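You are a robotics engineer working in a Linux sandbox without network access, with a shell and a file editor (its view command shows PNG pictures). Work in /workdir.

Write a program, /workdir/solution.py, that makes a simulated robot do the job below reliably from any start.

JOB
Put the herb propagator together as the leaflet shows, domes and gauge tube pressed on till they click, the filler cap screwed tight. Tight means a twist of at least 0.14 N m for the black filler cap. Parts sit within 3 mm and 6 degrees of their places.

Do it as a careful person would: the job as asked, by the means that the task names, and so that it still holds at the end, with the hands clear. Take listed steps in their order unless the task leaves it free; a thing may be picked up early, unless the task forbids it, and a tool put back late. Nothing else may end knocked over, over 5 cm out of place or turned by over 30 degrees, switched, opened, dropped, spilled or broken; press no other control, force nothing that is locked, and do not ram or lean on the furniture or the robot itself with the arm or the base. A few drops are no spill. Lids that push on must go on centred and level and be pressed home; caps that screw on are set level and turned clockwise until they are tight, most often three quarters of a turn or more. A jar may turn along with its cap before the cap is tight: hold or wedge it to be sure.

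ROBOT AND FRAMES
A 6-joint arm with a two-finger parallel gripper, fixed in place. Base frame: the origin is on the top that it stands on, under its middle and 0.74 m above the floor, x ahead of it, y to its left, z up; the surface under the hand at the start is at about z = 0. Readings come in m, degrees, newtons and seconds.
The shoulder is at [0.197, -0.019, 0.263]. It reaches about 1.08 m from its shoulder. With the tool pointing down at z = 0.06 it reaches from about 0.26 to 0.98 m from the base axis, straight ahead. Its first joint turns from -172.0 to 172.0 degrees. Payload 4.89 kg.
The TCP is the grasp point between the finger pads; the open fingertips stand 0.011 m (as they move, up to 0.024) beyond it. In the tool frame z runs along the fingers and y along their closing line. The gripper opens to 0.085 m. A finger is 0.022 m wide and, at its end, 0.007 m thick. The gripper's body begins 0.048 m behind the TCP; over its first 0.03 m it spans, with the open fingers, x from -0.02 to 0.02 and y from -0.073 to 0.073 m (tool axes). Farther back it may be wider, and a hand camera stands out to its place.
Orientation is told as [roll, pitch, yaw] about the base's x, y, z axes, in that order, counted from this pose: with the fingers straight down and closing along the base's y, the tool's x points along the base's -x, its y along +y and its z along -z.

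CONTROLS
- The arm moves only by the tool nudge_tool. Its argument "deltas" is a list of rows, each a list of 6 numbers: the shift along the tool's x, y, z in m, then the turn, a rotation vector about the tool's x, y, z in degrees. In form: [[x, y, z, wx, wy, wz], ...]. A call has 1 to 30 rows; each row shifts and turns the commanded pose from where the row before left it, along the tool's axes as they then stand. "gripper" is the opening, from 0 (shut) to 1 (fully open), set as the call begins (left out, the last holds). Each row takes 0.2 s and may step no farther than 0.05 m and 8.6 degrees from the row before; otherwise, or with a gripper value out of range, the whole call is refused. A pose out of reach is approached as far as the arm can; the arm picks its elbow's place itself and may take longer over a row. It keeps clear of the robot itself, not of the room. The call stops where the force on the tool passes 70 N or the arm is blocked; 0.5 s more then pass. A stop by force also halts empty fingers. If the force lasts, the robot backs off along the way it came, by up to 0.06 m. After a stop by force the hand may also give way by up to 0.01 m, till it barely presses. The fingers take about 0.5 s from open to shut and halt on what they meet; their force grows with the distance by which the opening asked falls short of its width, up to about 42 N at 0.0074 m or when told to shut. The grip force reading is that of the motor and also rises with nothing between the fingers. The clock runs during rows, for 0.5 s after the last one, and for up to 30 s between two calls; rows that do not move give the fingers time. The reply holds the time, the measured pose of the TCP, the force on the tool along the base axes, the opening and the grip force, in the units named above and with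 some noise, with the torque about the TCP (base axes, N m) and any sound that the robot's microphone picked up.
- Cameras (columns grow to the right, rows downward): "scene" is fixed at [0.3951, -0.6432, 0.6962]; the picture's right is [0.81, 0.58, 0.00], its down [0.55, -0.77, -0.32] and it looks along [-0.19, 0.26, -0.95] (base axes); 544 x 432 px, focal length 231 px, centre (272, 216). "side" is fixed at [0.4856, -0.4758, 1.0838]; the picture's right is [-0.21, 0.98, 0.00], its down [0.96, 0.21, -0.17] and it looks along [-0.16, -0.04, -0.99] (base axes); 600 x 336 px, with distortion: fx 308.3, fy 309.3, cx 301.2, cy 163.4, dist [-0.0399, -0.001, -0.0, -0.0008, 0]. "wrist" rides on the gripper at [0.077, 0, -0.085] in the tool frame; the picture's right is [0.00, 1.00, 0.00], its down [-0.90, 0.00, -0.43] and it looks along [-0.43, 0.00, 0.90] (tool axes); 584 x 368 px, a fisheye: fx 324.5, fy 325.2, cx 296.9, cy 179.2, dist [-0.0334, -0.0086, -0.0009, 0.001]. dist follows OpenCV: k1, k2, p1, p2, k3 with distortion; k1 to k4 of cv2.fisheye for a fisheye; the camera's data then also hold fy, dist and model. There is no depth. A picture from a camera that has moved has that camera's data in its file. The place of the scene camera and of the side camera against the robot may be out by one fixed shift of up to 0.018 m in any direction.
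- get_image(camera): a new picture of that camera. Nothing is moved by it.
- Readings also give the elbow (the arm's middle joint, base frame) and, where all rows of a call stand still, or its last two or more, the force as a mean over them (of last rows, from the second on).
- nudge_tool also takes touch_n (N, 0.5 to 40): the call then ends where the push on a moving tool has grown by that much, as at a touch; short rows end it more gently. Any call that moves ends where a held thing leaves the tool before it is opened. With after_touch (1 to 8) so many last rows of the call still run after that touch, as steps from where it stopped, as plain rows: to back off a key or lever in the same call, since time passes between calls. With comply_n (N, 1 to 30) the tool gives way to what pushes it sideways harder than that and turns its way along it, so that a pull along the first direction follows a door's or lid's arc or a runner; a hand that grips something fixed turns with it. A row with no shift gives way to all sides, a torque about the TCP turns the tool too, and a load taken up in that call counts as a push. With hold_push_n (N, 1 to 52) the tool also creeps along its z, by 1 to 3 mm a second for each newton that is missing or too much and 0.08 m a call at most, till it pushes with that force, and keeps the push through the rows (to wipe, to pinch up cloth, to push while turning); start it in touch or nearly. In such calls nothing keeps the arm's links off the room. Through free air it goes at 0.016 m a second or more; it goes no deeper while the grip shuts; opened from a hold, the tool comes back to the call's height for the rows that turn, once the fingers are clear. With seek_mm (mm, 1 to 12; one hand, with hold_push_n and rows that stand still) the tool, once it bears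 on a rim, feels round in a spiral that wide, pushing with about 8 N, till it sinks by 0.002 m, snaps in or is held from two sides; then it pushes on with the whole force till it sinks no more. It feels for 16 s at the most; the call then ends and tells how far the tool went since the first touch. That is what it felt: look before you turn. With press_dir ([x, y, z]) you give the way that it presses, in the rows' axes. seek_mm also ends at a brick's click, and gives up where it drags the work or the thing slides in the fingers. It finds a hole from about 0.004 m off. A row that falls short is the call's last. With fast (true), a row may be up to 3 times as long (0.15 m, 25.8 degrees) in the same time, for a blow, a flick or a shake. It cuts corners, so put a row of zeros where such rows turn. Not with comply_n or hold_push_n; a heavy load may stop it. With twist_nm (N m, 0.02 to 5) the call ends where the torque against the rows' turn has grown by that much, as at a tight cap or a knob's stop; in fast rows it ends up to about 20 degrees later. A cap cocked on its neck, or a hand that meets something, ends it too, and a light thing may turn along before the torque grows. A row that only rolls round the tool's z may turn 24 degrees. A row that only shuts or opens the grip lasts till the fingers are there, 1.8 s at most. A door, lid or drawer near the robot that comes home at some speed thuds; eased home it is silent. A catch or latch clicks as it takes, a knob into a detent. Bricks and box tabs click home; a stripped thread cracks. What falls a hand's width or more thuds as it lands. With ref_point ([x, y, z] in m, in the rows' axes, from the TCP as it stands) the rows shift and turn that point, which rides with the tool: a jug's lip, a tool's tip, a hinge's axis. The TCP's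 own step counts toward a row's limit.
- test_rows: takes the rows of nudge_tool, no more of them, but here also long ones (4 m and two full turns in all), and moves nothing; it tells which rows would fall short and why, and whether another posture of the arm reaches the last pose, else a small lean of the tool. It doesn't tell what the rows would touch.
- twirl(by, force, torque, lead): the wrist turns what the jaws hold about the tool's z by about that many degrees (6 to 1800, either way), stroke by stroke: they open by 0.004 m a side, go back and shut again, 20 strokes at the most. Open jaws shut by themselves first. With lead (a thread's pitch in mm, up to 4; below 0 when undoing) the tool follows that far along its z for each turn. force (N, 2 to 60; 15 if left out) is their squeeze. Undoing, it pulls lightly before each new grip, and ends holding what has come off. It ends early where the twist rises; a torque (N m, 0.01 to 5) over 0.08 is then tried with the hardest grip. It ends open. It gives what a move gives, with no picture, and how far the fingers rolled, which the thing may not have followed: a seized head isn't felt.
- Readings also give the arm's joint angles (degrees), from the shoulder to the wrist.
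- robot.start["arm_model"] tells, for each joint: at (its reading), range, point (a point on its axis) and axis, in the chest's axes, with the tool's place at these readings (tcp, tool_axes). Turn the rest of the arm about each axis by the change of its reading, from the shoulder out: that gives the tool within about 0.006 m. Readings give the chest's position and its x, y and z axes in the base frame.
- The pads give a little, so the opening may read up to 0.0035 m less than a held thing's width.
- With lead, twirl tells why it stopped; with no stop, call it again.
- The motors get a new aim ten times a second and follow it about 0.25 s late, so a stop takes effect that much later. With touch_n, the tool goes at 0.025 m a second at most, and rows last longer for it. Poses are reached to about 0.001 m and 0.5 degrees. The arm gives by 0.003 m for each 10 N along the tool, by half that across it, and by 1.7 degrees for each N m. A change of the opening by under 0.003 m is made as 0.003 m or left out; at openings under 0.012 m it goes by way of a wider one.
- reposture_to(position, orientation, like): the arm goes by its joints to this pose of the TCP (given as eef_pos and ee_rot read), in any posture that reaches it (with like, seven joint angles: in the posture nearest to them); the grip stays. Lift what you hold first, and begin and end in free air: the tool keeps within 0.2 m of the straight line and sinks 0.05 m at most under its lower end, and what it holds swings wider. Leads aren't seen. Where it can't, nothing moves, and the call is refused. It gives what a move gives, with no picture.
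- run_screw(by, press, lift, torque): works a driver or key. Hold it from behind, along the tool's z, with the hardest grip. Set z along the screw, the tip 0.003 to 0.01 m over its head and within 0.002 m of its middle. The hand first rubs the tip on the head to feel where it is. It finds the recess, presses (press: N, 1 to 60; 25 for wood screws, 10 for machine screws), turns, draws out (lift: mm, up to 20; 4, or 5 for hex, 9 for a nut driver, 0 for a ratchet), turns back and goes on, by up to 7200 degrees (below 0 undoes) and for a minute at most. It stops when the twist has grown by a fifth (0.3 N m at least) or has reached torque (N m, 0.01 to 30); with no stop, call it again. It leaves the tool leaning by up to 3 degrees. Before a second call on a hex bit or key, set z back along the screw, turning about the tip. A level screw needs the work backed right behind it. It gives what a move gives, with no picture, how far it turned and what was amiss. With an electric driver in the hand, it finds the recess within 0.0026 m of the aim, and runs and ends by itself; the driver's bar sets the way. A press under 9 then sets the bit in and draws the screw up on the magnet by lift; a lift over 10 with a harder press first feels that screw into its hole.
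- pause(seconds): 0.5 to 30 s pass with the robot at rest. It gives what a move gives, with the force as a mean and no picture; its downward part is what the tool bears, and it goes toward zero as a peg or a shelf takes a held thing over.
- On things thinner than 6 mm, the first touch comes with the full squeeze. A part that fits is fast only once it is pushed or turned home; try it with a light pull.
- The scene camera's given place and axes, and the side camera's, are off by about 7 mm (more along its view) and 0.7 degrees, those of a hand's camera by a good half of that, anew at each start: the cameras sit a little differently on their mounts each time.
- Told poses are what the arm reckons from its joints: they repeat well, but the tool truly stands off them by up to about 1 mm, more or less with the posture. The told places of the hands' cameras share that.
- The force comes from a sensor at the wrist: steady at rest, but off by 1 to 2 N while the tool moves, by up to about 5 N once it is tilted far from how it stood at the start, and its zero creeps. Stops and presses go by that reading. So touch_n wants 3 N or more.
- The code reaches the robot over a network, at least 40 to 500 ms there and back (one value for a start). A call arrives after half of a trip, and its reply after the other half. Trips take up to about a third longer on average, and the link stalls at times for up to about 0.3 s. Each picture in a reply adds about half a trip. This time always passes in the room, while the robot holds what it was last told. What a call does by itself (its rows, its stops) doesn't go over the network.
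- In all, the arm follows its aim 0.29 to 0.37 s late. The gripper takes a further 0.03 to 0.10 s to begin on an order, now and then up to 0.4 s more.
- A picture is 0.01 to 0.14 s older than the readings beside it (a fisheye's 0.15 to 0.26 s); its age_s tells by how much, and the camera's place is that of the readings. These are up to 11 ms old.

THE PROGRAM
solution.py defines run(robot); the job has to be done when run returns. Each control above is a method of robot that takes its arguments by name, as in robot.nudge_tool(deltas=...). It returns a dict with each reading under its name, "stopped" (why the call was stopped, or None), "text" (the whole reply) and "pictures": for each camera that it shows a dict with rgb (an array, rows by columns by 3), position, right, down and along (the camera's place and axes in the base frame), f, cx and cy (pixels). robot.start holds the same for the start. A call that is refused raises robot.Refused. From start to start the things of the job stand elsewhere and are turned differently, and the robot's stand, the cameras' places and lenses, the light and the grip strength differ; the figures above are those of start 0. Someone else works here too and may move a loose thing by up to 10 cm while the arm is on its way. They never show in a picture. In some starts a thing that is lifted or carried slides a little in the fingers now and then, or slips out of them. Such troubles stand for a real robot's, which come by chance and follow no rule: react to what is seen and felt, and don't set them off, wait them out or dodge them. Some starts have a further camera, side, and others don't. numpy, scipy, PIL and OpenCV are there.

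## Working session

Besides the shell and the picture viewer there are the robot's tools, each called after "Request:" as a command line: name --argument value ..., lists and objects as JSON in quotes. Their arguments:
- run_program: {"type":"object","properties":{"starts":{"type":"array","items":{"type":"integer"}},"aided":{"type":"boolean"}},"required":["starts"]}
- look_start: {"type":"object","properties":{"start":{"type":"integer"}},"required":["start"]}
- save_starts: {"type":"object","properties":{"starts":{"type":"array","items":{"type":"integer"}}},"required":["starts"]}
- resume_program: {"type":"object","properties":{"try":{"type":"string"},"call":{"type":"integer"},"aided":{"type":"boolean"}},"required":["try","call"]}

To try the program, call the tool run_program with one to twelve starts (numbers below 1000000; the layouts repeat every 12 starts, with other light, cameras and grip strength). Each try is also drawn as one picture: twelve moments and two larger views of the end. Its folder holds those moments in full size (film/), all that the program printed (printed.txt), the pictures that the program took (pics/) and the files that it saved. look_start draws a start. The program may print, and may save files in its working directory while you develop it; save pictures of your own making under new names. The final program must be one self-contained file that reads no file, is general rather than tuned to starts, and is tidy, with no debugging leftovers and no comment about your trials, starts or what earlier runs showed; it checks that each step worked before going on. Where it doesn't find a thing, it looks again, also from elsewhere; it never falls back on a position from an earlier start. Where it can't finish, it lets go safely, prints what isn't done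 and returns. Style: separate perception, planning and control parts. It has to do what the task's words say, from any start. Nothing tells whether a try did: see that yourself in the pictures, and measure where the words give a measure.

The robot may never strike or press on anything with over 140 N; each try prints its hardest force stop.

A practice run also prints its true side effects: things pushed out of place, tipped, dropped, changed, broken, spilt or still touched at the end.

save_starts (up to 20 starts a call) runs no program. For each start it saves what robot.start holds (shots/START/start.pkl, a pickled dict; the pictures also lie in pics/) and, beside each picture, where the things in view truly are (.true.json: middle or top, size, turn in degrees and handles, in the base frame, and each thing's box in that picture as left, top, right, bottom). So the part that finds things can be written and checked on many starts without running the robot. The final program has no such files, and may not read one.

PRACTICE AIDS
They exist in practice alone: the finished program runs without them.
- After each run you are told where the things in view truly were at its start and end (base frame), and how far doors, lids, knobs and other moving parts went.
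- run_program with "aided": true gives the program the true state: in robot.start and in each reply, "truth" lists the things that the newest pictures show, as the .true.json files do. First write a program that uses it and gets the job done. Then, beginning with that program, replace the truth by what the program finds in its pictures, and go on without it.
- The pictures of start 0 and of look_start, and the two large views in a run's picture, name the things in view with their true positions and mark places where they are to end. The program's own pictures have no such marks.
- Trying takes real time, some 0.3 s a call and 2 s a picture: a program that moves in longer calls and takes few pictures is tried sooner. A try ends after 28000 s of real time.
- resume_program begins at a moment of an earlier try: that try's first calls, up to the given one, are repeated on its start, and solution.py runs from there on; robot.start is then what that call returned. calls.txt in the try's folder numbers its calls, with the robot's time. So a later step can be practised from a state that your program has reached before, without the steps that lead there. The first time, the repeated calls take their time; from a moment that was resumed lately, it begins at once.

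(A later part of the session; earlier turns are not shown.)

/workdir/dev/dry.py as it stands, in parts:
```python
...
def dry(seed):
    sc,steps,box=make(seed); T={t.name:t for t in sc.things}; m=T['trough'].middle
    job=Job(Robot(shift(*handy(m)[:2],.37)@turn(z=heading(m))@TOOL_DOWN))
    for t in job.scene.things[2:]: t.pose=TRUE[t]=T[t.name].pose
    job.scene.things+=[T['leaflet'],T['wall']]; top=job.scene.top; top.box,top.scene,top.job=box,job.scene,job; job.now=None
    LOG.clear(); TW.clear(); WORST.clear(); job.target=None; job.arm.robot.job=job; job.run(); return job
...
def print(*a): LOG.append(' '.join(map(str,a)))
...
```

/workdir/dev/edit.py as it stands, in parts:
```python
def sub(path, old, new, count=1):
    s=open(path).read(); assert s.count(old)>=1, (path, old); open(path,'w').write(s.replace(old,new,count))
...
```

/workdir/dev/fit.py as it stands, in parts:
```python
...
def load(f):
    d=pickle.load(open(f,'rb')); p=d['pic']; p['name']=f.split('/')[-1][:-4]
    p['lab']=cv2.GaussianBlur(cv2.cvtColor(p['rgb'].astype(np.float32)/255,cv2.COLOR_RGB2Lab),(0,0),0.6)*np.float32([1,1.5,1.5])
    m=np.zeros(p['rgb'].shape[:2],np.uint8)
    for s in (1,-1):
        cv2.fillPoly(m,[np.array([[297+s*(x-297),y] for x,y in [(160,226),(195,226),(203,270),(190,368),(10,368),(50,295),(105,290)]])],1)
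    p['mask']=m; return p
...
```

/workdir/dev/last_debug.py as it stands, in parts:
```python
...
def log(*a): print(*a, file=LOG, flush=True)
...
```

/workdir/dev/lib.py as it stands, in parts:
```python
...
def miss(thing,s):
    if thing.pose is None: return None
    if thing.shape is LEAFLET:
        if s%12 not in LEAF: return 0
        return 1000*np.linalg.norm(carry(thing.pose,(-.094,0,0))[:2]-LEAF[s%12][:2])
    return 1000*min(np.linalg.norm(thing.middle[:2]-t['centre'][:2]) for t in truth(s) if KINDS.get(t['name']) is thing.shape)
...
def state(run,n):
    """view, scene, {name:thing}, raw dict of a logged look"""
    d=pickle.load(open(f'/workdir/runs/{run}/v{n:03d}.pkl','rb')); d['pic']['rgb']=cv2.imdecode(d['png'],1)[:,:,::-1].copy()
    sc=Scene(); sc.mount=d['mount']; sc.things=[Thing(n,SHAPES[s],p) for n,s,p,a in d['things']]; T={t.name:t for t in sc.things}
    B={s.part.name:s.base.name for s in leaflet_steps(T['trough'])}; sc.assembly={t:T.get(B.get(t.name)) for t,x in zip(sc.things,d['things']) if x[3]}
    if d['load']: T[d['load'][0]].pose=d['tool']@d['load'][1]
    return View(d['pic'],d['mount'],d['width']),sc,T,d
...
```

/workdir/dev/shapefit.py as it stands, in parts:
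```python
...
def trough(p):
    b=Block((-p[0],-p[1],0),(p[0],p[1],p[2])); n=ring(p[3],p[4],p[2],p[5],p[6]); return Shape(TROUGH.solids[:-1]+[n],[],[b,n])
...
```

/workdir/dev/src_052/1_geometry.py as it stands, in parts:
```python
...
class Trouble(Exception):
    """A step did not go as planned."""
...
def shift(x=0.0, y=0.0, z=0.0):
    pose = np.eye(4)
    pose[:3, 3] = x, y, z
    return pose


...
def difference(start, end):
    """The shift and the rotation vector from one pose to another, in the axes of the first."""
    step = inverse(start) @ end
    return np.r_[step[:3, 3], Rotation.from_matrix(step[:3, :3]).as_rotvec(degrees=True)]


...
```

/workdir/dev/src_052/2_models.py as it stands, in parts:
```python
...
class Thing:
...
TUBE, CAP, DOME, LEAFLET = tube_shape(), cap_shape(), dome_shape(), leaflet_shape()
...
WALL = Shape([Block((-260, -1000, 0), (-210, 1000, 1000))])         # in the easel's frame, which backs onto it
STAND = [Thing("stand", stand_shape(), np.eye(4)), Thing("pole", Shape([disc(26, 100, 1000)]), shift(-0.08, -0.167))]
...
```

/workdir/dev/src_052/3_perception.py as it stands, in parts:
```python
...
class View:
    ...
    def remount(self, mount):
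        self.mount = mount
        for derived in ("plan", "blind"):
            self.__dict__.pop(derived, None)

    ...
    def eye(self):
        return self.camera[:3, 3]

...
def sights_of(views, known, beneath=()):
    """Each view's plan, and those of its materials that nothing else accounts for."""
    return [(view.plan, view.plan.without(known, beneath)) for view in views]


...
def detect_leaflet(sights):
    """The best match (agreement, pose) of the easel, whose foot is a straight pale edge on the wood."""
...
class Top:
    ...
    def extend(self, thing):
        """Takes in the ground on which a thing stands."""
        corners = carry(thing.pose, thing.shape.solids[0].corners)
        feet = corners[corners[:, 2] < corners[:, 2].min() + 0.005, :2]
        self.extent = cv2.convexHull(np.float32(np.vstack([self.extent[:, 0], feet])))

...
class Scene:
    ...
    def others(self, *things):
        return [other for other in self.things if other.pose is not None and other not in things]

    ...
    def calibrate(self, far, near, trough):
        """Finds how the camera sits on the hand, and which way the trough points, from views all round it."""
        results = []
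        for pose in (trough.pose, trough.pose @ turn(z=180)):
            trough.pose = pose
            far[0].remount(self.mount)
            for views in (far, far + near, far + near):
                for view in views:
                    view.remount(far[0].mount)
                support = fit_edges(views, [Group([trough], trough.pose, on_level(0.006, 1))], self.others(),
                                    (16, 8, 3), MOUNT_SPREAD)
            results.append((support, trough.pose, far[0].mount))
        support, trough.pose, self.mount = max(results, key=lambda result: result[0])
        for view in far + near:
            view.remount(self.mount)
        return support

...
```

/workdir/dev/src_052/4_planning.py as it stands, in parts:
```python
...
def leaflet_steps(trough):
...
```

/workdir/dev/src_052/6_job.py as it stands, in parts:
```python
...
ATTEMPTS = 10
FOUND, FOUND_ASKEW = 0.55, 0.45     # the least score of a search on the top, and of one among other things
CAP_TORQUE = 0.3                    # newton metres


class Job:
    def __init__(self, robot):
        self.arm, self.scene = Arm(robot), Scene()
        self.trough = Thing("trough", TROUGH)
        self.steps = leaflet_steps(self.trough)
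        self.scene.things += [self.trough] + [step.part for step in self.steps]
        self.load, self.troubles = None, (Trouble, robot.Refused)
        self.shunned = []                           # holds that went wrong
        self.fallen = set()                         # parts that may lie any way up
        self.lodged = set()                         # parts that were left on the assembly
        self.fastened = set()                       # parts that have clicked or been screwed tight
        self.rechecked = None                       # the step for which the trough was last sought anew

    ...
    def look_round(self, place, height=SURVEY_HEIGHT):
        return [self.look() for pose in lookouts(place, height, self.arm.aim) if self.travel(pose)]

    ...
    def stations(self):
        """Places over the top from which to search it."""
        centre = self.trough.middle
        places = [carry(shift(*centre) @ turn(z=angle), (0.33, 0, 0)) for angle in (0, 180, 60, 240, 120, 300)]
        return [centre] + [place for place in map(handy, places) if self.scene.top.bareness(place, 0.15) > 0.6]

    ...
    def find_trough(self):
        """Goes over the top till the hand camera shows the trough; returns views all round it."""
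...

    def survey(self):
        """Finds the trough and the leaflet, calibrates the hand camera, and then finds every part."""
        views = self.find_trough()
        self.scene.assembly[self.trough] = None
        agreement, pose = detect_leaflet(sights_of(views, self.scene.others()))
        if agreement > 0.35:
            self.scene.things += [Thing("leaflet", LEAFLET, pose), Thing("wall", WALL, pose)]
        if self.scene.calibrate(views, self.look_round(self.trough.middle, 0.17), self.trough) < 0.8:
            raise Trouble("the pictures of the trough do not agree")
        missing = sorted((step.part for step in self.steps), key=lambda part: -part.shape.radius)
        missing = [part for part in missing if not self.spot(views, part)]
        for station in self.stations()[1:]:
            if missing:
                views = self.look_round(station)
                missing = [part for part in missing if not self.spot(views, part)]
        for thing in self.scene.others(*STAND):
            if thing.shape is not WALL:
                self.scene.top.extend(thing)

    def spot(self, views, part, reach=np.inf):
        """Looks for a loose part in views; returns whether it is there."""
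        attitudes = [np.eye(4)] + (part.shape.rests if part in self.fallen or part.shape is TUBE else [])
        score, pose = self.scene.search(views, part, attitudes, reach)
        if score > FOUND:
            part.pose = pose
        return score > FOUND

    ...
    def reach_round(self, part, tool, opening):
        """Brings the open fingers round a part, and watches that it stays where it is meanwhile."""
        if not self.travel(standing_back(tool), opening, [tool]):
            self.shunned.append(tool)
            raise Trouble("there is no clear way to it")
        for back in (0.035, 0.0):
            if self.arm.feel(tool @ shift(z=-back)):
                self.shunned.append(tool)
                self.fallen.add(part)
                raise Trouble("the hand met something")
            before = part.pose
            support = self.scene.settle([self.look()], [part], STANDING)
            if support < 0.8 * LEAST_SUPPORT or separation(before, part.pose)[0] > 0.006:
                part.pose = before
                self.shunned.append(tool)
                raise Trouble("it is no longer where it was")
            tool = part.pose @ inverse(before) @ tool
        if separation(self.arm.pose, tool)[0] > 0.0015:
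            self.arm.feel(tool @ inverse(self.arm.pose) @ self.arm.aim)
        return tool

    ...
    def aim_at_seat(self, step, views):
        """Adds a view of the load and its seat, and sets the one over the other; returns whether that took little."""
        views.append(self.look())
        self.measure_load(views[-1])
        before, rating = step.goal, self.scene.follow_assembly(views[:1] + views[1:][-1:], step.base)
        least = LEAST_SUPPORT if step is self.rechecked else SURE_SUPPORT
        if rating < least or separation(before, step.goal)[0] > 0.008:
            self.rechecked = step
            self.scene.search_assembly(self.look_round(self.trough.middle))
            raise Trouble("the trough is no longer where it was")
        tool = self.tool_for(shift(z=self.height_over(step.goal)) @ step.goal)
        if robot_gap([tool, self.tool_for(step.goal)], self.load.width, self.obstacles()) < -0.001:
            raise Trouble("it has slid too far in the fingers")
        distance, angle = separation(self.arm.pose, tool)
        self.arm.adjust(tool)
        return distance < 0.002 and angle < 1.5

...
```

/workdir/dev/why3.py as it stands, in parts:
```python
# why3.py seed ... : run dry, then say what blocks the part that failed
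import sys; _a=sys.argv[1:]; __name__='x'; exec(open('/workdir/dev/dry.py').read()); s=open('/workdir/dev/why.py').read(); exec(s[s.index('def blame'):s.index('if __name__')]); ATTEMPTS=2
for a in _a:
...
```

```bash
cd /workdir; cat dev/lib.py; cat dev/mv.py; cat dev/edit.py; sed -n 1,200p dev/dry.py
```

```text
import glob,pickle,json,os,time,sys
for _f in sorted(glob.glob('/workdir/src/[1-6]_*.py')): exec(compile(open(_f).read(),_f,'exec'))
np.set_printoptions(precision=4,suppress=True,linewidth=160)
PAL=np.array([[150,190,220],[255,255,255],[30,30,30],[0,150,0],[255,60,0],[0,255,255],[0,110,255],[0,0,220],[90,90,90]],np.uint8)
def loadpic(f):
    p=json.load(open(f[:-4]+'.json')); p['rgb']=cv2.imread(f)[:,:,::-1].copy(); return p
def overlay(view,things,others=None,sc=2,blind=False):
    im=cv2.resize(view.picture['rgb'][:,:,::-1],None,fx=sc,fy=sc,interpolation=cv2.INTER_CUBIC)
    if blind:
        c,_=cv2.findContours(cv2.resize(view.blind,None,fx=sc,fy=sc),cv2.RETR_LIST,cv2.CHAIN_APPROX_SIMPLE); cv2.drawContours(im,c,-1,(255,255,0),1)
    for t in things:
        tr=Trace(view,t,things if others is None else others,2)
        for u in view.project(tr.points): cv2.circle(im,tuple((((u+0.5)*sc-0.5)*16).astype(int).tolist()),14,(255,0,255),-1,cv2.LINE_AA,4)
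    return im
KINDS={'green herb trough':TROUGH,'cream pot deck':DECK,'felt wick bar':WICK,'red float':FLOAT,'clear gauge tube':TUBE,'black filler cap':CAP,'clear dome':DOME,'orange basil pot':POTS[ORANGE],'yellow thyme pot':POTS[YELLOW],'blue mint pot':POTS[BLUE]}
def truth(s):
    T={(t['name'],tuple(np.round(t['centre'],2))):t for k in range(s%12,40,12) for f in glob.glob(f'/workdir/shots/{k}/pics/*.true.json') for t in json.load(open(f))['things']}
    out=[]
    for t in T.values():
        if not any(o['name']==t['name'] and np.linalg.norm(np.subtract(o['centre'],t['centre']))<0.02 for o in out): out.append(t)
    return out
LEAF={0:(-.065,-.505,92),1:(.52,-.563,-180),2:(-.211,.619,91),3:(-.064,-.47,90),4:(.515,-.437,175),6:(.52,-.564,-180),7:(-.048,-.51,96),8:(-.082,-.678,132),9:(-.064,-.52,90),10:(-.025,-.465,89),11:(-.06,-.471,92)}
def LV(f,mount=np.eye(4)):
    d=pickle.load(open(f,'rb')); return View(d['pic'],mount,d['width'])
def miss(thing,s):
    if thing.pose is None: return None
    if thing.shape is LEAFLET:
        if s%12 not in LEAF: return 0
        return 1000*np.linalg.norm(carry(thing.pose,(-.094,0,0))[:2]-LEAF[s%12][:2])
    return 1000*min(np.linalg.norm(thing.middle[:2]-t['centre'][:2]) for t in truth(s) if KINDS.get(t['name']) is thing.shape)
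SHAPES={'trough':TROUGH,'deck':DECK,'wick':WICK,'float':FLOAT,'tube':TUBE,'cap':CAP,'dome':DOME,'orange':POTS[ORANGE],'yellow':POTS[YELLOW],'blue':POTS[BLUE],'leaflet':LEAFLET,'stand':STAND[0].shape,'pole':STAND[1].shape,'wall':WALL}
def state(run,n):
    """view, scene, {name:thing}, raw dict of a logged look"""
    d=pickle.load(open(f'/workdir/runs/{run}/v{n:03d}.pkl','rb')); d['pic']['rgb']=cv2.imdecode(d['png'],1)[:,:,::-1].copy()
    sc=Scene(); sc.mount=d['mount']; sc.things=[Thing(n,SHAPES[s],p) for n,s,p,a in d['things']]; T={t.name:t for t in sc.things}
    B={s.part.name:s.base.name for s in leaflet_steps(T['trough'])}; sc.assembly={t:T.get(B.get(t.name)) for t,x in zip(sc.things,d['things']) if x[3]}
    if d['load']: T[d['load'][0]].pose=d['tool']@d['load'][1]
    return View(d['pic'],d['mount'],d['width']),sc,T,d
def fmt(p): return 'None' if p is None else '(%.1f %.1f %.1f | h%.1f lean%.1f)' % (*(p[:3, 3] * 1000), heading(p[:3, 0]), min(lean(p), 180 - lean(p)))
def layout(l):
    P=pickle.load(open(f'/workdir/dev/lay{l}.pkl','rb')); sc=Scene(); tr=Thing('trough',TROUGH,P['trough']); steps=leaflet_steps(tr)
    sc.things+=[tr,Thing('leaflet',LEAFLET,P['leaflet']),Thing('wall',WALL,P['leaflet'])]+[s.part for s in steps]
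    for s in steps: s.part.pose=P[s.part.name]
    return sc,steps

# ---- harness: the trough is believed elsewhere (as if moved), and the cap is undone once
MV = {"done": set(), "rng": None, "cap": True}
@wrap(Job, 'line_up')
def _(old, self, step):
    if MV['rng'] is None: MV['rng'] = np.random.default_rng(int(abs(self.arm.robot.start['eef_pos'][0]) * 1e4))
    rng = MV['rng']
    if step.part.name not in MV['done']:
        MV['done'].add(step.part.name)
        if rng.random() < 0.8:
            a, r, h = rng.uniform(0, 6.28), rng.uniform(0.004, 0.04), rng.uniform(-10, 10); c = shift(*self.trough.middle)
            move = shift(r * np.cos(a), r * np.sin(a)) @ c @ turn(z=h) @ inverse(c)
            things = list(self.scene.assembly); set_poses(things, [move @ t.pose for t in things]); print('MOVED', step.part.name, '%.0f %.0f' % (1000 * r, h))
    return old(self, step)
@wrap(Job, 'screw_tight')
def _(old, self, cap):
    if MV['cap']: return old(self, cap)
    MV['cap'] = True; real = self.arm.twirl; n = [0]
    def fake(angle, torque):
        if angle < 0: return real(angle, torque)
        n[0] += 1
        if n[0] == 1: return real(120, torque)[0], True
        return 3.0, True
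    self.arm.twirl = fake
    try: old(self, cap)
    finally: del self.arm.twirl
def sub(path, old, new, count=1):
    s=open(path).read(); assert s.count(old)>=1, (path, old); open(path,'w').write(s.replace(old,new,count))
G='/workdir/src/1_geometry.py'; M='/workdir/src/2_models.py'; C='/workdir/src/5_control.py'; J='/workdir/src/6_job.py'; P='/workdir/src/3_perception.py'; L='/workdir/src/4_planning.py'
# dry.py first last [v] : the job's logic on a kinematic stand-in, over jittered layouts
import sys; exec(open('/workdir/dev/lib.py').read())
def foot(t): return cv2.convexHull(np.float32(carry(t.pose,t.shape.corners)[:,:2]))
def fgap(a,b):
    A,B=foot(a),foot(b)
    if cv2.intersectConvexConvex(A,B)[0]>0: return -0.005 if b is STAND[0] and cv2.intersectConvexConvex(A,B)[0]<2e-4 else -1
    return -max(max(cv2.pointPolygonTest(B,tuple(map(float,p[0])),True) for p in A),max(cv2.pointPolygonTest(A,tuple(map(float,p[0])),True) for p in B))
TABLES={0:(-.25,.6,-1.3,.13),2:(-.35,.47,-.3,1.2),1:(-.3,1.2,-.72,.12),4:(-.3,1.2,-.6,.25),6:(-.3,1.2,-.72,.12),8:(-.4,.62,-1.3,.13)}
def make(seed):
    rng=np.random.default_rng(seed); l=seed%12; sc,steps=layout(l); T={t.name:t for t in sc.things}; box=TABLES.get(l,TABLES[0])
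    done=[T['leaflet']]; order=[T['trough'],T['pot deck'],T['wick bar']]; order+=[s.part for s in steps if s.part not in order]
    for t in order:
        p0=t.pose; c=shift(*t.middle[:2])
        for k in range(3000):
            big=t.shape in (TROUGH,DECK); s=(0.035 if big else 0.06)*(1+k/300)
            a=(rng.normal()*6 if rng.random()<.5 else rng.uniform(-80,80)) if t.shape is TROUGH else rng.normal()*8+180*(rng.random()<.15) if big else rng.uniform(0,360)
            t.pose=shift(*rng.normal(size=2)*s)@c@turn(z=a)@inverse(c)@p0; f=foot(t)[:,0]
            if not(0.21<np.linalg.norm(t.middle[:2])<1.035 and f[:,0].min()>box[0] and f[:,0].max()<box[1]-.03 and f[:,1].min()>box[2] and f[:,1].max()<box[3]-.03): continue
            if t.shape is TROUGH and not .48<np.linalg.norm(t.middle[:2]-FIRST_JOINT[:2])<.73: continue
            if abs(heading(t.middle-FIRST_JOINT))>127 or T['wall'].distance(t.middle[None],1)[0]<0.16: continue
            if fgap(t,STAND[0])>-0.008 and all(fgap(t,o)>0.019 for o in done): break
        else: raise RuntimeError
        done.append(t)
    return sc,steps,box
AUDIT=os.environ.get('AUDIT'); WORST={}
def audit(job,tools,w):
    ld=job.load; held=ld and ld.thing; fr=sys._getframe(2); names=[]
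    while fr: names.append(fr.f_code.co_name); fr=fr.f_back
    where=next(n for n in names if n in ('travel','reach_round','shove','let_go','lower','line_up','recover','screw_tight','right_wick','give_up','run'))
    obs=[t for t in job.scene.others(held) if not(where in('reach_round','let_go','screw_tight','shove') and np.linalg.norm(t.middle-tools[0][:3,3])<.1+t.shape.radius and (t is job.now or t is job.target))]
    g=robot_gaps(tools,w,obs)
    if g[0]==-1: rows=[('reach',-1)]
    else: rows=[('robot-'+t.name,x) for t,x in zip(obs+[Thing('top',None)],g)]
    if ld:
        obs=[t for t in obs if where=='travel' or t not in job.scene.assembly]
        rows+=[('load-'+t.name,x) for t,x in zip(obs,ld.gaps(tools,obs))]
    for k,x in rows:
        k=where+':'+k+'@'+job.now.name if job.now else k
        if x<(0.004 if where=='travel' else 0.0): WORST[k]=min(WORST.get(k,1),x)
class Robot:
    class Refused(Exception): pass
    def __init__(s,pose): s.p,s.w,s.rows,s.job=pose,.085,0,None; s.start=s.reply()
    def reply(s): return dict(eef_pos=list(s.p[:3,3]),ee_rot=list(Rotation.from_matrix((s.p@TOOL_DOWN)[:3,:3]).as_euler('xyz',degrees=True)),width=s.w,finger_force=20,stopped=None,text='')
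    def nudge_tool(s,deltas,gripper=None,**k):
        assert 1<=len(deltas)<=30
        for r in deltas:
            assert np.linalg.norm(r[:3])<=.05 and np.linalg.norm(r[3:])<=8.6,r
            q=s.p@displacement(r)
            if AUDIT and s.job and np.abs(r).max()>1e-6: audit(s.job,straight_line(s.p,q,.012,2.5),s.w if gripper is None else max(s.w,gripper*.085))
            s.p=q; s.rows+=1
        if gripper is not None: s.w=gripper*.085
        return s.reply()
    def test_rows(s,deltas): return {'text':''}
class Blank:
    def __init__(s,tool): s.eye=camera_place(tool)
    def shows(s,p): return np.zeros(len(p),bool)
    def cover(s,t): pass
LOG=[]
Job.look=lambda s:(s.load and setattr(s.load.thing,'pose',s.arm.pose@s.load.in_tool),Blank(s.arm.pose))[1]
Scene.search=lambda s,v,part,*a:(0.9,TRUE.get(part) if part.pose is None else part.pose); Scene.search_askew=lambda *a:(0.0,None); Scene.settle=lambda *a:0.9
Job.find_mouth=lambda s,c:None
def _shut(s,w): s.robot.w=w; s.note(s.robot.reply())
Arm.shut=_shut
def _press(s,*a,**k): s.clicks+=1
Arm.press=_press; Arm.twirl=lambda s,*a:(TW.append(1),(540,True) if len(TW)%2 else (5,True))[1]; TW=[]
Job.lower=lambda s,goal:s.arm.move(shift(z=-s.height_over(goal))@s.arm.aim)
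def _bare(s,points):
    ok=(points[:,0]>s.box[0])&(points[:,0]<s.box[1])&(points[:,1]>s.box[2])&(points[:,1]<s.box[3])
    p=points*(1,1,0)+(0,0,.004); return (ok&(np.min([t.distance(p) for t in s.scene.others() if t is not s.job.now],0)>0.002)).mean()
Top.bareness_under=_bare
def wrap(name,f):
    old=getattr(Job,name); setattr(Job,name,lambda s,*a,**k:(f(s,*a),old(s,*a,**k))[1])
wrap('reach_round',lambda s,p,*a:setattr(s,'target',p)); wrap('shove',lambda s,p,st:LOG.append('SHOVE '+p.name)); wrap('put_down',lambda s,p:LOG.append('via '+s.load.thing.name)); wrap('install',lambda s,st:setattr(s,'now',st.part))
def _survey(s):
    assert len(s.look_round(s.trough.middle))==4 and len(s.look_round(s.trough.middle,.17))>=0
    s.scene.assembly[s.trough]=None
    for t in s.scene.others(*STAND):
        if t.shape is not WALL: s.scene.top.extend(t)
Job.survey=_survey; ATTEMPTS=4; TRUE={}
def dry(seed):
    sc,steps,box=make(seed); T={t.name:t for t in sc.things}; m=T['trough'].middle
    job=Job(Robot(shift(*handy(m)[:2],.37)@turn(z=heading(m))@TOOL_DOWN))
    for t in job.scene.things[2:]: t.pose=TRUE[t]=T[t.name].pose
    job.scene.things+=[T['leaflet'],T['wall']]; top=job.scene.top; top.box,top.scene,top.job=box,job.scene,job; job.now=None
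    LOG.clear(); TW.clear(); WORST.clear(); job.target=None; job.arm.robot.job=job; job.run(); return job
_print=print
def print(*a): LOG.append(' '.join(map(str,a)))
if __name__=='__main__':
    for seed in (range(int(sys.argv[1]),int(sys.argv[2])) if ',' not in sys.argv[1] else map(int,sys.argv[1].strip(',').split(','))):
        t=time.time()
        try: job=dry(seed)
        except (RuntimeError,AssertionError) as e: _print(seed,'SKIP',repr(e)); continue
        ok='put together' in LOG[-1]; out=[x.replace('dome of the ','d-').split('. Not done')[0] for x in LOG[:-1 if ok else None]]; out=[x for i,x in enumerate(out) if x not in out[:i]]
        where='' if ok else fmt(TRUE[job.now])
        _print(seed,'L%d'%(seed%12),'OK' if ok else 'FAIL','%.0fs'%(time.time()-t),where,'; '.join(out),*['[%s %.0f]'%(k.replace('dome of the ','d-'),1000*x) for k,x in WORST.items()],flush=True)
```

```bash
cd /workdir; cat > dev/leafm.py <<'E'
exec(open('/workdir/dev/lib.py').read())
for r in sys.argv[1:]:
    for d in sorted(glob.glob(f'/workdir/runs/{r}_*'),key=lambda x:int(x.split('start')[-1])):
        run=d.split('/')[-1]; s=int(run.split('start')[-1]); vs=[]
        for n in range(1,20):
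            v,sc,T,dd=state(run,n)
            if 'leaflet' in T: break
            vs.append(v)
        vs=vs[-4:]
        a,p=detect_leaflet(sights_of(vs,STAND+[T['trough']]))
        print(run,n,'%.2f'%a,'miss %.0f'%miss(Thing('',LEAFLET,p),s),end=' | ')
    print()
E
OMP_NUM_THREADS=1 python3 dev/leafm.py 048 052 035
```

```text
048_start96 5 0.70 miss 6 | 048_start97 5 0.67 miss 4 | 048_start98 5 0.61 miss 4 | 048_start99 5 0.67 miss 4 | 048_start100 5 0.72 miss 1 | 048_start101 5 0.71 miss 0 | 048_start102 5 0.60 miss 8 | 048_start103 5 0.52 miss 3 | 048_start104 5 0.67 miss 3 | 048_start105 5 0.71 miss 2 | 048_start106 5 0.63 miss 10 | 048_start107 5 0.71 miss 6 | 
052_start108 5 0.70 miss 2 | 052_start109 5 0.65 miss 5 | 052_start110 5 0.61 miss 1 | 052_start111 5 0.72 miss 4 | 052_start112 5 0.68 miss 4 | 052_start113 5 0.63 miss 0 | 052_start114 5 0.63 miss 2 | 052_start115 5 0.74 miss 4 | 052_start116 5 0.69 miss 3 | 052_start117 5 0.74 miss 2 | 052_start118 5 0.55 miss 16 | 052_start119 5 0.72 miss 3 | 
035_start72 5 0.73 miss 2 | 035_start73 5 0.68 miss 3 | 035_start74 5 0.66 miss 3 | 035_start75 5 0.66 miss 7 | 035_start76 5 0.63 miss 6 | 035_start77 5 0.68 miss 0 | 035_start78 5 0.60 miss 6 | 035_start79 5 0.64 miss 8 | 035_start80 5 0.65 miss 5 | 035_start81 5 0.71 miss 6 | 035_start82 5 0.72 miss 0 | 035_start83 5 0.71 miss 1 | 
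```

```bash
cd /workdir; PYTHONPATH=dev python3 - <<'E'
from edit import *
sub(J,'''FOUND, FOUND_ASKEW = 0.55, 0.45     # the least score of a search on the top, and of one among other things
''','''FOUND, FOUND_ASKEW = 0.55, 0.45     # the least score of a search on the top, and of one among other things
FOUND_LEAFLET, CALIBRATED = 0.35, 0.8
''')
sub(J,'''        self.steps = leaflet_steps(self.trough)
        self.scene.things += [self.trough] + [step.part for step in self.steps]
''','''        self.leaflet, self.wall = Thing("leaflet", LEAFLET), Thing("wall", WALL)
        self.steps = leaflet_steps(self.trough)
        self.scene.things += [self.trough, *(step.part for step in self.steps), self.leaflet, self.wall]
''')
sub(J,'''    def survey(self):
        """Finds the trough and the leaflet, calibrates the hand camera, and then finds every part."""
        views = self.find_trough()
        self.scene.assembly[self.trough] = None
        agreement, pose = detect_leaflet(sights_of(views, self.scene.others()))
        if agreement > 0.35:
            self.scene.things += [Thing("leaflet", LEAFLET, pose), Thing("wall", WALL, pose)]
        if self.scene.calibrate(views, self.look_round(self.trough.middle, 0.17), self.trough) < 0.8:
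            raise Trouble("the pictures of the trough do not agree")
        missing = sorted((step.part for step in self.steps), key=lambda part: -part.shape.radius)
        missing = [part for part in missing if not self.spot(views, part)]
        for station in self.stations()[1:]:
            if missing:
                views = self.look_round(station)
                missing = [part for part in missing if not self.spot(views, part)]
        for thing in self.scene.others(*STAND):
            if thing.shape is not WALL:
                self.scene.top.extend(thing)
''','''    def spot_leaflet(self, views):
        """Looks for the leaflet in views, unless its place is known; returns whether it is known then."""
        if views and self.leaflet.pose is None:
            agreement, pose = detect_leaflet(sights_of(views, self.scene.others()))
            if agreement > FOUND_LEAFLET:
                self.leaflet.pose = self.wall.pose = pose
        return self.leaflet.pose is not None

    def calibrate(self):
        """Calibrates the hand camera on the trough, if need be from other heights; returns views all round it."""
        for height in (0.17, 0.2, 0.23):
            views = self.find_trough()
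            self.spot_leaflet(views)
            if self.scene.calibrate(views, self.look_round(self.trough.middle, height), self.trough) > CALIBRATED:
                return views
        raise Trouble("the pictures of the trough do not agree")

    def survey(self):
        """Finds the trough, the leaflet and every part."""
        views = self.calibrate()
        self.scene.assembly[self.trough] = None
        missing = sorted((step.part for step in self.steps), key=lambda part: -part.shape.radius)
        missing = [part for part in missing if not self.spot(views, part)]
        for station in self.stations()[1:]:
            if not self.spot_leaflet(views) or missing:
                views = self.look_round(station)
                missing = [part for part in missing if not self.spot(views, part)]
        for thing in self.scene.others(self.wall, *STAND):
            self.scene.top.extend(thing)
''')
sub(P,"            far[0].remount(self.mount)\n","            far[0].remount(np.eye(4))\n")
sub(J,'"it is no longer where it was"','"it is not seen where it was"')
sub(J,'"the trough is no longer where it was"','"the trough is not seen clearly where it was"')
sub('/workdir/dev/dry.py',"job.scene.things+=[T['leaflet'],T['wall']]; ","")
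E
cat > dev/drift.py <<'E'
exec(open('/workdir/dev/lib.py').read())
for r in sys.argv[1:]:
    for d in sorted(glob.glob(f'/workdir/runs/{r}_*'),key=lambda x:int(x.split('start')[-1])):
        run=d.split('/')[-1]; out=[]; last=0
        fs=sorted(glob.glob(d+'/v*.pkl'))
        for f in fs:
            D=pickle.load(open(f,'rb')); T={n:(p,a) for n,s,p,a in D['things']}; k=sum(a for p,a in T.values())
            if T['pot deck'][1] and (k!=last or f==fs[-1]):
                e=difference(T['trough'][0]@shift(.0285,0,.0463),T['pot deck'][0]); out.append('%+.1f,%+.1f'%(e[0]*1e3,e[1]*1e3)); last=k
        pots=[np.linalg.norm(difference(T['trough'][0]@shift(x),T[n][0])[:2])*1e3 for n,x in (('orange pot',-.072),('yellow pot',0),('blue pot',.072),('gauge tube',.135))]
        print(run[4:],' '.join(out),'h%.1f'%e[5],'| pots,tube',np.round(pots,1))
E
python3 dev/drift.py 048 052
```

```text
start96 +0.1,-0.3 +0.8,+0.0 -0.4,-0.0 -0.9,+0.3 -1.2,+0.3 +0.2,+0.3 -0.3,+0.3 -0.5,+0.2 -0.0,+0.3 h0.4 | pots,tube [0.3 0.9 0.6 1. ]
start97 -0.6,+0.1 -1.1,-0.2 -0.5,-0.6 -0.2,-0.4 +0.1,-0.4 -0.2,-0.4 -0.1,-0.4 -0.1,-0.2 -0.3,-0.3 h-0.4 | pots,tube [1.2 0.6 1.4 1. ]
start98 -0.5,+0.1 -0.0,-0.1 -0.4,+0.2 -0.4,+0.3 -0.6,+0.5 -0.8,+0.4 -0.5,+0.4 -0.7,+0.4 -0.6,+0.4 h-0.2 | pots,tube [0.6 1.3 0.8 0.7]
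start99 -0.5,+0.1 -1.1,-0.9 -1.3,-1.1 -1.3,-0.8 -0.7,-0.8 -0.8,-0.8 -1.3,-0.8 -0.8,-0.8 -0.7,-0.7 h0.0 | pots,tube [1.9 1.1 0.8 1. ]
start100 -0.3,+0.1 -0.8,+0.6 -0.9,+0.7 -1.3,+0.4 -0.9,+0.5 -0.6,+0.6 -0.8,+0.6 -0.6,+0.7 -0.8,+0.8 h0.0 | pots,tube [1.4 1.7 0.8 1.2]
start101 +0.7,-0.7 +1.2,-0.5 +0.7,-0.9 +1.1,-0.7 +0.3,-1.1 +1.4,-0.6 +1.0,-0.6 +1.2,-0.5 +1.2,-0.5 h-0.0 | pots,tube [0.8 1.5 0.9 1.3]
start102 -0.7,-0.5 -0.3,-0.4 -0.8,+0.1 -0.7,-0.2 -0.5,-0.1 -0.7,-0.1 -0.7,+0.3 -0.7,-0.1 -0.8,-0.1 h0.2 | pots,tube [1.5 0.8 1.3 0.9]
start103 -0.1,+0.2 +0.0,+0.3 -0.1,+0.5 -0.2,+0.4 -0.2,+0.5 -0.6,+0.1 -0.4,+0.1 -0.8,+0.1 -0.5,+0.1 h-0.3 | pots,tube [0.8 1.4 1.9 0.7]
start104 -0.7,-0.6 -1.1,-0.4 -0.7,-0.2 -0.8,-0.6 -0.7,-0.5 -1.0,-0.4 -0.6,-0.5 -0.7,-0.3 -0.9,-0.2 h-0.2 | pots,tube [1.4 0.5 0.7 1. ]
start105 +0.3,-0.4 +0.5,-0.7 +0.3,-0.7 +0.5,-0.4 +0.1,-0.4 +0.9,-0.4 +0.3,-0.3 -0.0,-0.2 +0.4,-0.3 h-0.0 | pots,tube [0.2 0.1 1.  0.5]
start106 -0.0,+0.2 +0.2,+0.4 -0.9,+0.3 -1.1,+0.3 -1.0,+0.4 -0.5,+0.5 -0.8,+0.3 -0.7,+0.3 +0.1,+0.3 h0.3 | pots,tube [0.8 0.5 0.2 0.9]
start107 -0.2,+0.1 -0.1,+0.5 +0.0,-0.2 -0.1,+0.3 -0.2,+0.4 +0.6,+0.4 +0.4,+0.5 +0.2,+0.4 +0.5,+0.4 h0.3 | pots,tube [1.3 0.5 0.9 1.1]
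start108 +0.2,-0.0 +0.4,+0.9 +0.5,+0.2 +0.6,+0.3 +0.6,+0.1 +1.0,+0.4 +0.8,+0.4 +0.6,+0.3 +0.9,+0.4 h0.3 | pots,tube [1.3 0.9 1.  1.2]
start109 -0.6,-0.4 -0.4,-0.3 -0.8,-0.7 -1.0,-0.5 -0.7,-0.4 -0.3,-0.4 -0.6,-0.3 -0.6,-0.1 -0.5,-0.3 h-0.4 | pots,tube [0.3 0.6 1.1 1.1]
start110 +0.6,+0.3 +0.6,-0.4 +1.2,-0.3 +1.4,-0.3 +1.2,-0.2 +1.1,-0.2 +1.3,-0.3 +1.4,-0.2 +1.2,-0.2 h0.0 | pots,tube [0.9 2.1 1.3 1.2]
start111 -0.2,-0.1 +0.2,-0.5 -0.1,-0.9 -0.4,-0.7 +0.1,-0.6 +0.2,-0.6 -0.2,-0.6 -0.1,-0.4 +0.0,-0.3 h-0.1 | pots,tube [0.6 0.9 1.  0.6]
start112 +0.4,+0.4 -0.6,+0.5 -0.8,+0.8 -1.1,+0.5 -0.9,+0.5 -0.6,+0.6 -0.7,+0.5 -0.7,+0.8 -0.6,+0.8 h-0.0 | pots,tube [1.  0.4 1.  0.9]
start113 -0.5,-0.1 -0.9,-0.1 -1.0,-0.5 -0.9,-0.3 -0.6,-0.2 -0.6,-0.2 -0.8,-0.1 -0.6,-0.0 -0.7,-0.0 h-0.4 | pots,tube [1.7 0.4 1.5 1. ]
start114 -0.2,+0.5 -0.5,+0.7 -0.4,+0.4 -0.1,+0.4 +0.0,+0.5 -0.2,+0.6 +0.0,+0.6 -0.3,+0.7 -0.4,+0.7 h-0.0 | pots,tube [1.1 0.4 1.6 0.8]
start115 -0.1,-0.1 +0.4,-0.4 +0.1,+0.2 +0.0,-0.0 -0.2,+0.1 +0.2,+0.1 +0.0,+0.1 -0.2,+0.1 +0.3,+0.1 h-0.1 | pots,tube [0.4 0.2 0.7 0.3]
start116 -0.1,+0.6 -0.5,+1.2 -1.2,+0.6 -1.1,+0.7 -0.5,+0.9 -0.4,+1.0 -1.0,+0.8 -0.1,+1.1 -0.6,+1.0 h-0.1 | pots,tube [1.  1.2 1.  1. ]
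start117 +0.5,+0.3 +0.9,+0.9 +0.5,+0.2 +0.6,+0.8 +0.9,+0.8 +1.0,+0.9 +0.8,+0.9 +0.8,+0.8 +1.0,+0.7 h0.2 | pots,tube [0.4 1.5 2.  1.5]
start118 -0.4,-0.2 -1.2,+0.3 -1.1,-0.9 -0.9,-0.8 -0.7,-0.9 -1.2,-0.8 -0.8,-0.9 -0.9,-0.9 -2.2,-1.1 h0.1 | pots,tube [2.5 2.7 3.  2.3]
start119 -0.4,+0.0 -0.6,+0.2 -0.8,-0.3 -0.9,+0.2 -0.8,+0.2 -0.4,+0.2 -0.7,+0.2 -0.8,+0.2 -0.4,+0.1 h-0.1 | pots,tube [0.5 1.4 0.9 0.4]
```

```bash
cd /workdir; grep -n -E "^==|fit trough|!!!" runs/052_start118/log.txt | cut -c1-90 | awk '{printf "%s;", $0} /==/{print ""}' | sed 's/    fit trough//g' | cut -c1-700; cat dev/ov.py
```

```text
26:== wick bar call 37;
39: 1 0.93 >0.93 -0.2 0.4 -0.1 ;42: 1 0.96 >0.96 -0.0 0.1 0.0 ;46: 1 0.92 >0.92 0.1 -0.1 -0.0 ;48:== float call 66;
65: 2 0.98 >0.98 1.0 -2.4 -0.0 ;68: 2 0.98 >0.98 -0.0 -0.3 0.1 ;72: 2 0.98 >0.98 0.1 -0.1 0.0 ;74:== pot deck call 95;
88: 3 0.94 >0.94 -0.7 1.8 0.0 ;91: 3 0.97 >0.97 -0.0 0.2 -0.0 ;95: 3 0.95 >0.95 0.1 -0.4 0.0 ;97:== gauge tube call 122;
112: 4 0.60/0.68 >0.60 -0.3 -2.5 -0.1 ;113: 3 0.57/0.85 >0.77 1.4 -2.0 1.0 ;120: 4 0.82 >0.82 -0.1 0.1 -0.0 ;121:!!! gauge tube: the trough is no longer where it was;124: 4 0.57/0.68 >0.57 -0.2 -2.6 -0.3 ;125: 3 0.74/0.58 >0.74 0.1 -0.6 0.1 ;129: 4 0.57/0.58 >0.57 0.2 -0.3 0.3 ;130: 3 0.58/0.65 >0.58 -0.2 0.0 0.1 ;152: 4 0.53/0.57 >0.53 -0.1 -0.1 0.4 ;153: 3 0.51/0.57 >0.51 -0.2 0.3 0.1 ;155:== filler cap call 212;
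169: 5 0.29/0.74 >0.59 -2.2 6.9 -0.1 ;170: 3 0.40/0.96 >0.88 -0.9 1.6 -1.2 ;177: 5 0.92 >0.92 -0.0 0.1 -0.0 ;178:!!! filler cap: the trough is no longer where it was;181: 5 0.98 >0.98 -1.2 2.9 -0.0 ;182: 3 0.97 >0.97 -0.1 0.0 0.0 ;186: 5 0.98 >0.98 -0.1 -0.0 -0.0 ;187: 3 0.97 >0.97 -0.0 0.0 0.0 ;192: 5 0.98 >0.98 -0.2 0.5 -0.1 ;193: 3 0.96 >0.96 0.1 0.0 -0.0 ;204:== orange pot call 263;
219: 6 0.98 >0.98 0.1 -0.7 -0.2 ;220: 4 0.96 >0.96 -0.2 -0.1 -0.0 ;224: 6 0.98 >0.98 -0.0 0.0 -0.0 ;225: 4 0.97 >0.97 0.1 0.0 0.0 ;230: 6 0.97 >0.97 0.2 -0.2 0.0 ;231: 4 0.95 >0.95 -0.0 -0.0 0.0 ;234:== yellow pot call 293;
247: 7 0.93 >0.93 0.1 -1.3 0.0 ;248: 4 0.97 >0.97 -0.1 -0.0 -0.0 ;252: 7 0.92 >0.92 0.2 0.0 -0.0 ;253: 4 0.95 >0.95 -0.1 -0.1 0.0 ;258: 7 0.92 >0.92 0.3 -0.2 0.0 ;259: 4 0.97 >0.97 -0.0 0.1 -0.0 ;262:== blue pot call 320;
275: 8 0.91 >0.91 0.5 -1.1 -0.0 ;276: 4 0.94 >0.94 0.4 0.0 -0.0 ;280: 8 0.90 >0.90 -0.1 -0.1 -0.0 ;281: 4 0.96 >0.96 0.1 0.1 -0.0 ;286: 8 0.90 >0.90 0.2 -0.2 -0.0 ;287: 4 0.96 >0.96 0.0 0.0 0.0 ;290:== dome of the orange pot call 350;
303: 9 0.84 >0.84 -1.0 3.1 -0.0 ;304: 4 0.96 >0.96 -0.3 -0.1 -0.0 ;309: 9 0.87 >0.87 -0.1 -0.1 -0.0 ;310: 4 0.96 >0.96 -0.1 -0.0 0.0 ;318: 9 0.83 >0.83 0.3 -0.2 0.0 ;319: 4 0.96 >0.96 0.0 0.0 -0.0 ;322:== dome of the yellow pot call 382;
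335: 10 0.87 >0.87 0.2 -1.4 0.0 ;336: 4 0.96 >0.96 0.1 0.1 -0.0 ;341: 10 0.88 >0.88 0.0 0.1 -0.0 ;342: 4 0.97 >0.97 -0.1 -0.0 0.0 ;350: 10 0.86 >0.86 0.1 -0.3 0.0 ;351: 4 0.94 >0.94 -0.0 -0.0 -0.0 ;354:== dome of the blue pot call 415;
367: 11 0.86 >0.86 1.0 0.1 -0.2 ;368: 4 0.96 >0.96 0.5 0.3 -0.0 ;373: 11 0.84 >0.84 0.0 -0.2 -0.0 ;374: 4 0.97 >0.97 0.7 0.3 -0.0 ;382: 11 0.88 >0.88 0.2 -0.4 0.0 ;383: 4 0.92 >0.92 0.2 0.1 0.0 ;386:!!! The propagator is put together.;
# ov.py run n[:name,...] ... -> dev/a.png montage with overlays
import sys; exec(open('/workdir/dev/lib.py').read())
run=sys.argv[1]; ims=[]
for a in sys.argv[2:]:
    n,_,names=a.partition(':'); v,sc,T,d=state(run,int(n))
    th=[t for t in sc.others() if names and any(k in t.name for k in names.split(','))]
    im=overlay(v,th,sc.others(),sc=2 if len(sys.argv)<5 else 1)
    cv2.putText(im,n,(5,20),0,0.7,(0,0,255),2); ims.append(im)
per=1 if len(ims)<3 else 2
while len(ims)%per: ims.append(0*ims[0])
cv2.imwrite('/workdir/dev/a.png',np.vstack([np.hstack(ims[i:i+per]) for i in range(0,len(ims),per)]))
```

```bash
cd /workdir; cat > dev/firstaim.py <<'E'
import sys,glob,re,math
for r in sys.argv[1:]:
    for d in sorted(glob.glob(f'/workdir/runs/{r}_*'),key=lambda x:int(x.split('start')[-1])):
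        out=[];new=False;cal=''
        for l in open(d+'/log.txt'):
            if 'calibrate' in l: cal=l[l.index('['):l.index(']')+1]; cal=' '.join('%.1f'%float(x) for x in cal[1:-1].split())
            if l.startswith('=='): new=True
            m=re.match(r'\s+fit trough \d+ \S+ >(\S+) (\S+) (\S+)',l)
            if m and new: new=False; out.append('%.1f'%math.hypot(float(m[2]),float(m[3]))+('' if float(m[1])>.75 else '?'))
        print(d.split('start')[-1],'L%d'%(int(d.split('start')[-1])%12),' '.join(out),'| cal',cal)
E
python3 dev/firstaim.py 048 052; sed -n 1,26p runs/052_start118/log.txt | cut -c1-150 | grep -v search; sed -n 56,74p runs/052_start118/log.txt | cut -c1-130
```

```text
96 L0 0.1 0.3 0.1 0.2 0.7 0.4 0.2 0.4 0.2 0.3 0.1 | cal -1.5 -2.0 4.0 -0.1 0.0 -0.2
97 L1 0.0 2.2? 1.5 1.8? 5.3 0.3 0.6 0.8 2.3 1.3 0.8 | cal 0.9 0.3 -4.7 0.3 -0.4 0.4
98 L2 0.3 0.4 0.3 0.4 0.5 1.4 0.4 0.2 0.7 0.1 0.5 | cal 0.8 1.1 12.3 -0.1 -0.1 -0.1
99 L3 0.1 1.1 0.7 1.0 2.6 0.6 0.4 0.4 0.8 0.6 0.4 | cal 4.6 -0.3 4.1 -0.4 -0.2 0.5
100 L4 0.1 0.9 0.4 0.6 1.0 0.5 0.1 0.2 0.8 0.3 0.6 | cal -0.4 -1.1 0.6 -0.1 0.3 0.2
101 L5 0.1 1.1 0.8 1.7 3.0 1.6 0.1 1.4 1.9 1.4 0.8 | cal -1.0 3.1 -3.6 -0.0 0.7 -0.4
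102 L6 0.0 1.7 1.1 1.3 2.9 0.9 0.6 0.8 1.5 0.9 0.8 | cal -0.2 -0.0 -2.8 -0.6 0.1 -0.7
103 L7 0.1 0.3 0.4 0.3 0.5 0.5 0.3 0.3 0.4 0.3 0.4 | cal -3.1 2.6 6.2 -0.6 -0.0 -0.1
104 L8 0.1 0.7 0.7 0.8 2.1 0.3 0.4 0.4 0.6 0.3 0.2 | cal 0.7 0.2 4.7 -0.2 0.1 0.2
105 L9 0.1 0.2 0.2 0.3 0.5 0.3 0.2 0.4 0.5 0.2 0.3 | cal 2.9 5.2 0.6 0.1 -0.3 -0.3
106 L10 0.2 1.2 0.7 1.2? 4.4? 1.1 0.6 0.5 1.4 0.7 0.1 | cal -3.5 3.3 -0.7 0.2 -0.1 0.3
107 L11 0.4 0.7 1.1 0.3 0.6 0.5 0.7 0.6? 1.2 0.6 0.7 | cal -0.8 1.6 3.3 -0.1 0.2 0.2
108 L0 0.3 0.5 0.8? 0.6 0.3 0.1 0.8 0.9 0.9 0.4 0.9 | cal -0.5 -3.2 -5.5 -0.1 0.5 -0.3
109 L1 0.3 0.3 0.3 1.0 1.2 1.2 0.6 0.7 1.0 0.3 0.8 | cal 0.4 -0.9 -4.2 0.0 0.3 -0.5
110 L2 0.1 0.4 0.9 0.2 0.7 0.5 0.2 0.4 0.9 0.3 0.2 | cal -0.8 -0.2 9.2 -0.4 0.2 0.1
111 L3 0.1 0.4 0.1 0.7 1.7 1.5 0.2 0.4 1.0 0.6 0.7 | cal -2.5 -0.1 -5.6 -0.4 0.3 -0.4
112 L4 0.3 0.9 0.7 0.9 2.0 1.0 0.6 0.9 1.2 0.9 1.1 | cal 1.1 0.9 2.5 0.2 -0.1 0.1
113 L5 0.2 0.5 0.2 0.2 0.6 0.3 0.4 0.3 0.3 0.1 0.3 | cal 6.5 0.8 -3.0 -0.2 0.2 0.2
114 L6 0.2 0.4 0.2 1.1 2.1 1.2 0.5 0.2 0.5 0.2 0.4 | cal -0.4 1.0 3.0 -0.1 0.3 -0.1
115 L7 0.2 0.4 0.3 0.2 0.3 0.2 0.3 0.2 0.2 0.5 0.2 | cal 1.4 0.7 -1.3 0.1 0.2 0.3
116 L8 0.3 0.7 0.6 0.3 1.0 1.1 0.4 0.4 0.8 0.6 0.5 | cal -2.7 -3.6 0.4 -0.7 0.2 -0.1
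117 L9 0.1 0.6 0.9 0.2 0.9 0.6 0.9 0.5 1.3 0.8 0.8 | cal -1.5 -1.4 -4.1 -0.2 0.6 -0.3
118 L10 0.4 2.6 1.9 2.5? 7.2? 0.7 1.3 1.2 3.3 1.4 1.0 | cal -3.4 3.3 15.5 -0.1 0.7 -0.9
119 L11 0.2 0.4 0.8 0.9 1.1 0.2 0.4 0.7 0.9 0.5 0.4 | cal 1.4 -0.2 -1.0 -0.1 0.2 -0.7
  look 1 (379.8 -567.5 369.8 | h-117.4 lean0.1) call 3 t7 real7
  look 2 (380.2 -567.7 369.6 | h152.6 lean0.1) call 6 t12 real10
  look 3 (380.1 -567.7 369.4 | h62.4 lean0.1) call 9 t17 real12
  look 4 (380.1 -567.7 369.3 | h-27.4 lean0.2) call 12 t22 real14
  look 5 (393.1 -556.9 170.3 | h-26.3 lean0.1) call 15 t28 real28
  look 6 (392.9 -556.7 169.9 | h63.8 lean0.1) call 18 t32 real30
  look 7 (392.9 -556.7 169.8 | h153.9 lean0.2) call 21 t37 real32
  look 8 (392.9 -556.7 170.1 | h-116.0 lean0.0) call 24 t42 real34
  calibrate 0.98 [-3.42  3.3  15.46 -0.05  0.69 -0.9 ] (386.0 -563.1 0.0 | h21.3 lean0.0) 
  look 9 (550.8 -278.0 370.2 | h-88.3 lean0.3) call 27 t63 real139
  look 10 (550.9 -277.9 370.1 | h-178.1 lean0.1) call 30 t68 real141
  look 11 (550.9 -277.9 370.0 | h91.8 lean0.2) call 33 t73 real143
  look 12 (551.0 -277.9 369.8 | h1.9 lean0.1) call 36 t78 real145
== wick bar call 37
  look 21 (243.4 -279.9 106.1 | h104.8 lean0.1) call 72 t147 real180
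    fit float 1 0.95 >0.95 -0.2 -0.0 -0.0 
  look 22 (243.4 -280.1 71.0 | h104.8 lean0.1) call 74 t151 real183
    fit float 1 0.93 >0.93 -0.1 0.0 -0.0 
  look 23 (243.4 -280.1 71.0 | h104.8 lean0.1) call 77 t155 real185
    fit float 1 0.93 >0.93 0.5 0.1 0.0 
    width 6.0
  look 24 (510.8 -513.9 146.9 | h111.3 lean0.1) call 80 t160 real188
    fit float 1 0.74/0.74 >0.74 0.0 0.0 0.2 0.0 -0.0 -0.0 
    fit trough 2 0.98 >0.98 1.0 -2.4 -0.0 
  look 25 (511.7 -516.2 87.3 | h111.3 lean0.5) call 86 t171 real193
    fit float 1 0.89 >0.89 0.0 0.0 0.1 0.0 0.0 0.0 
    fit trough 2 0.98 >0.98 -0.0 -0.3 0.1 
    stop: row 30: touch by as much as was asked; the co | heard None (512.2 -515.9 76.8 | h111.3 lean0.1) [0.1, -0.2, 0.8] w6.0
    bears at 0.0
  look 26 (512.3 -515.9 157.0 | h111.3 lean0.2) call 94 t189 real200
    fit trough 2 0.98 >0.98 0.1 -0.1 0.0 
    fit float 1 0.75/0.75 >0.75 -0.3 0.6 0.0 
== pot deck call 95
```

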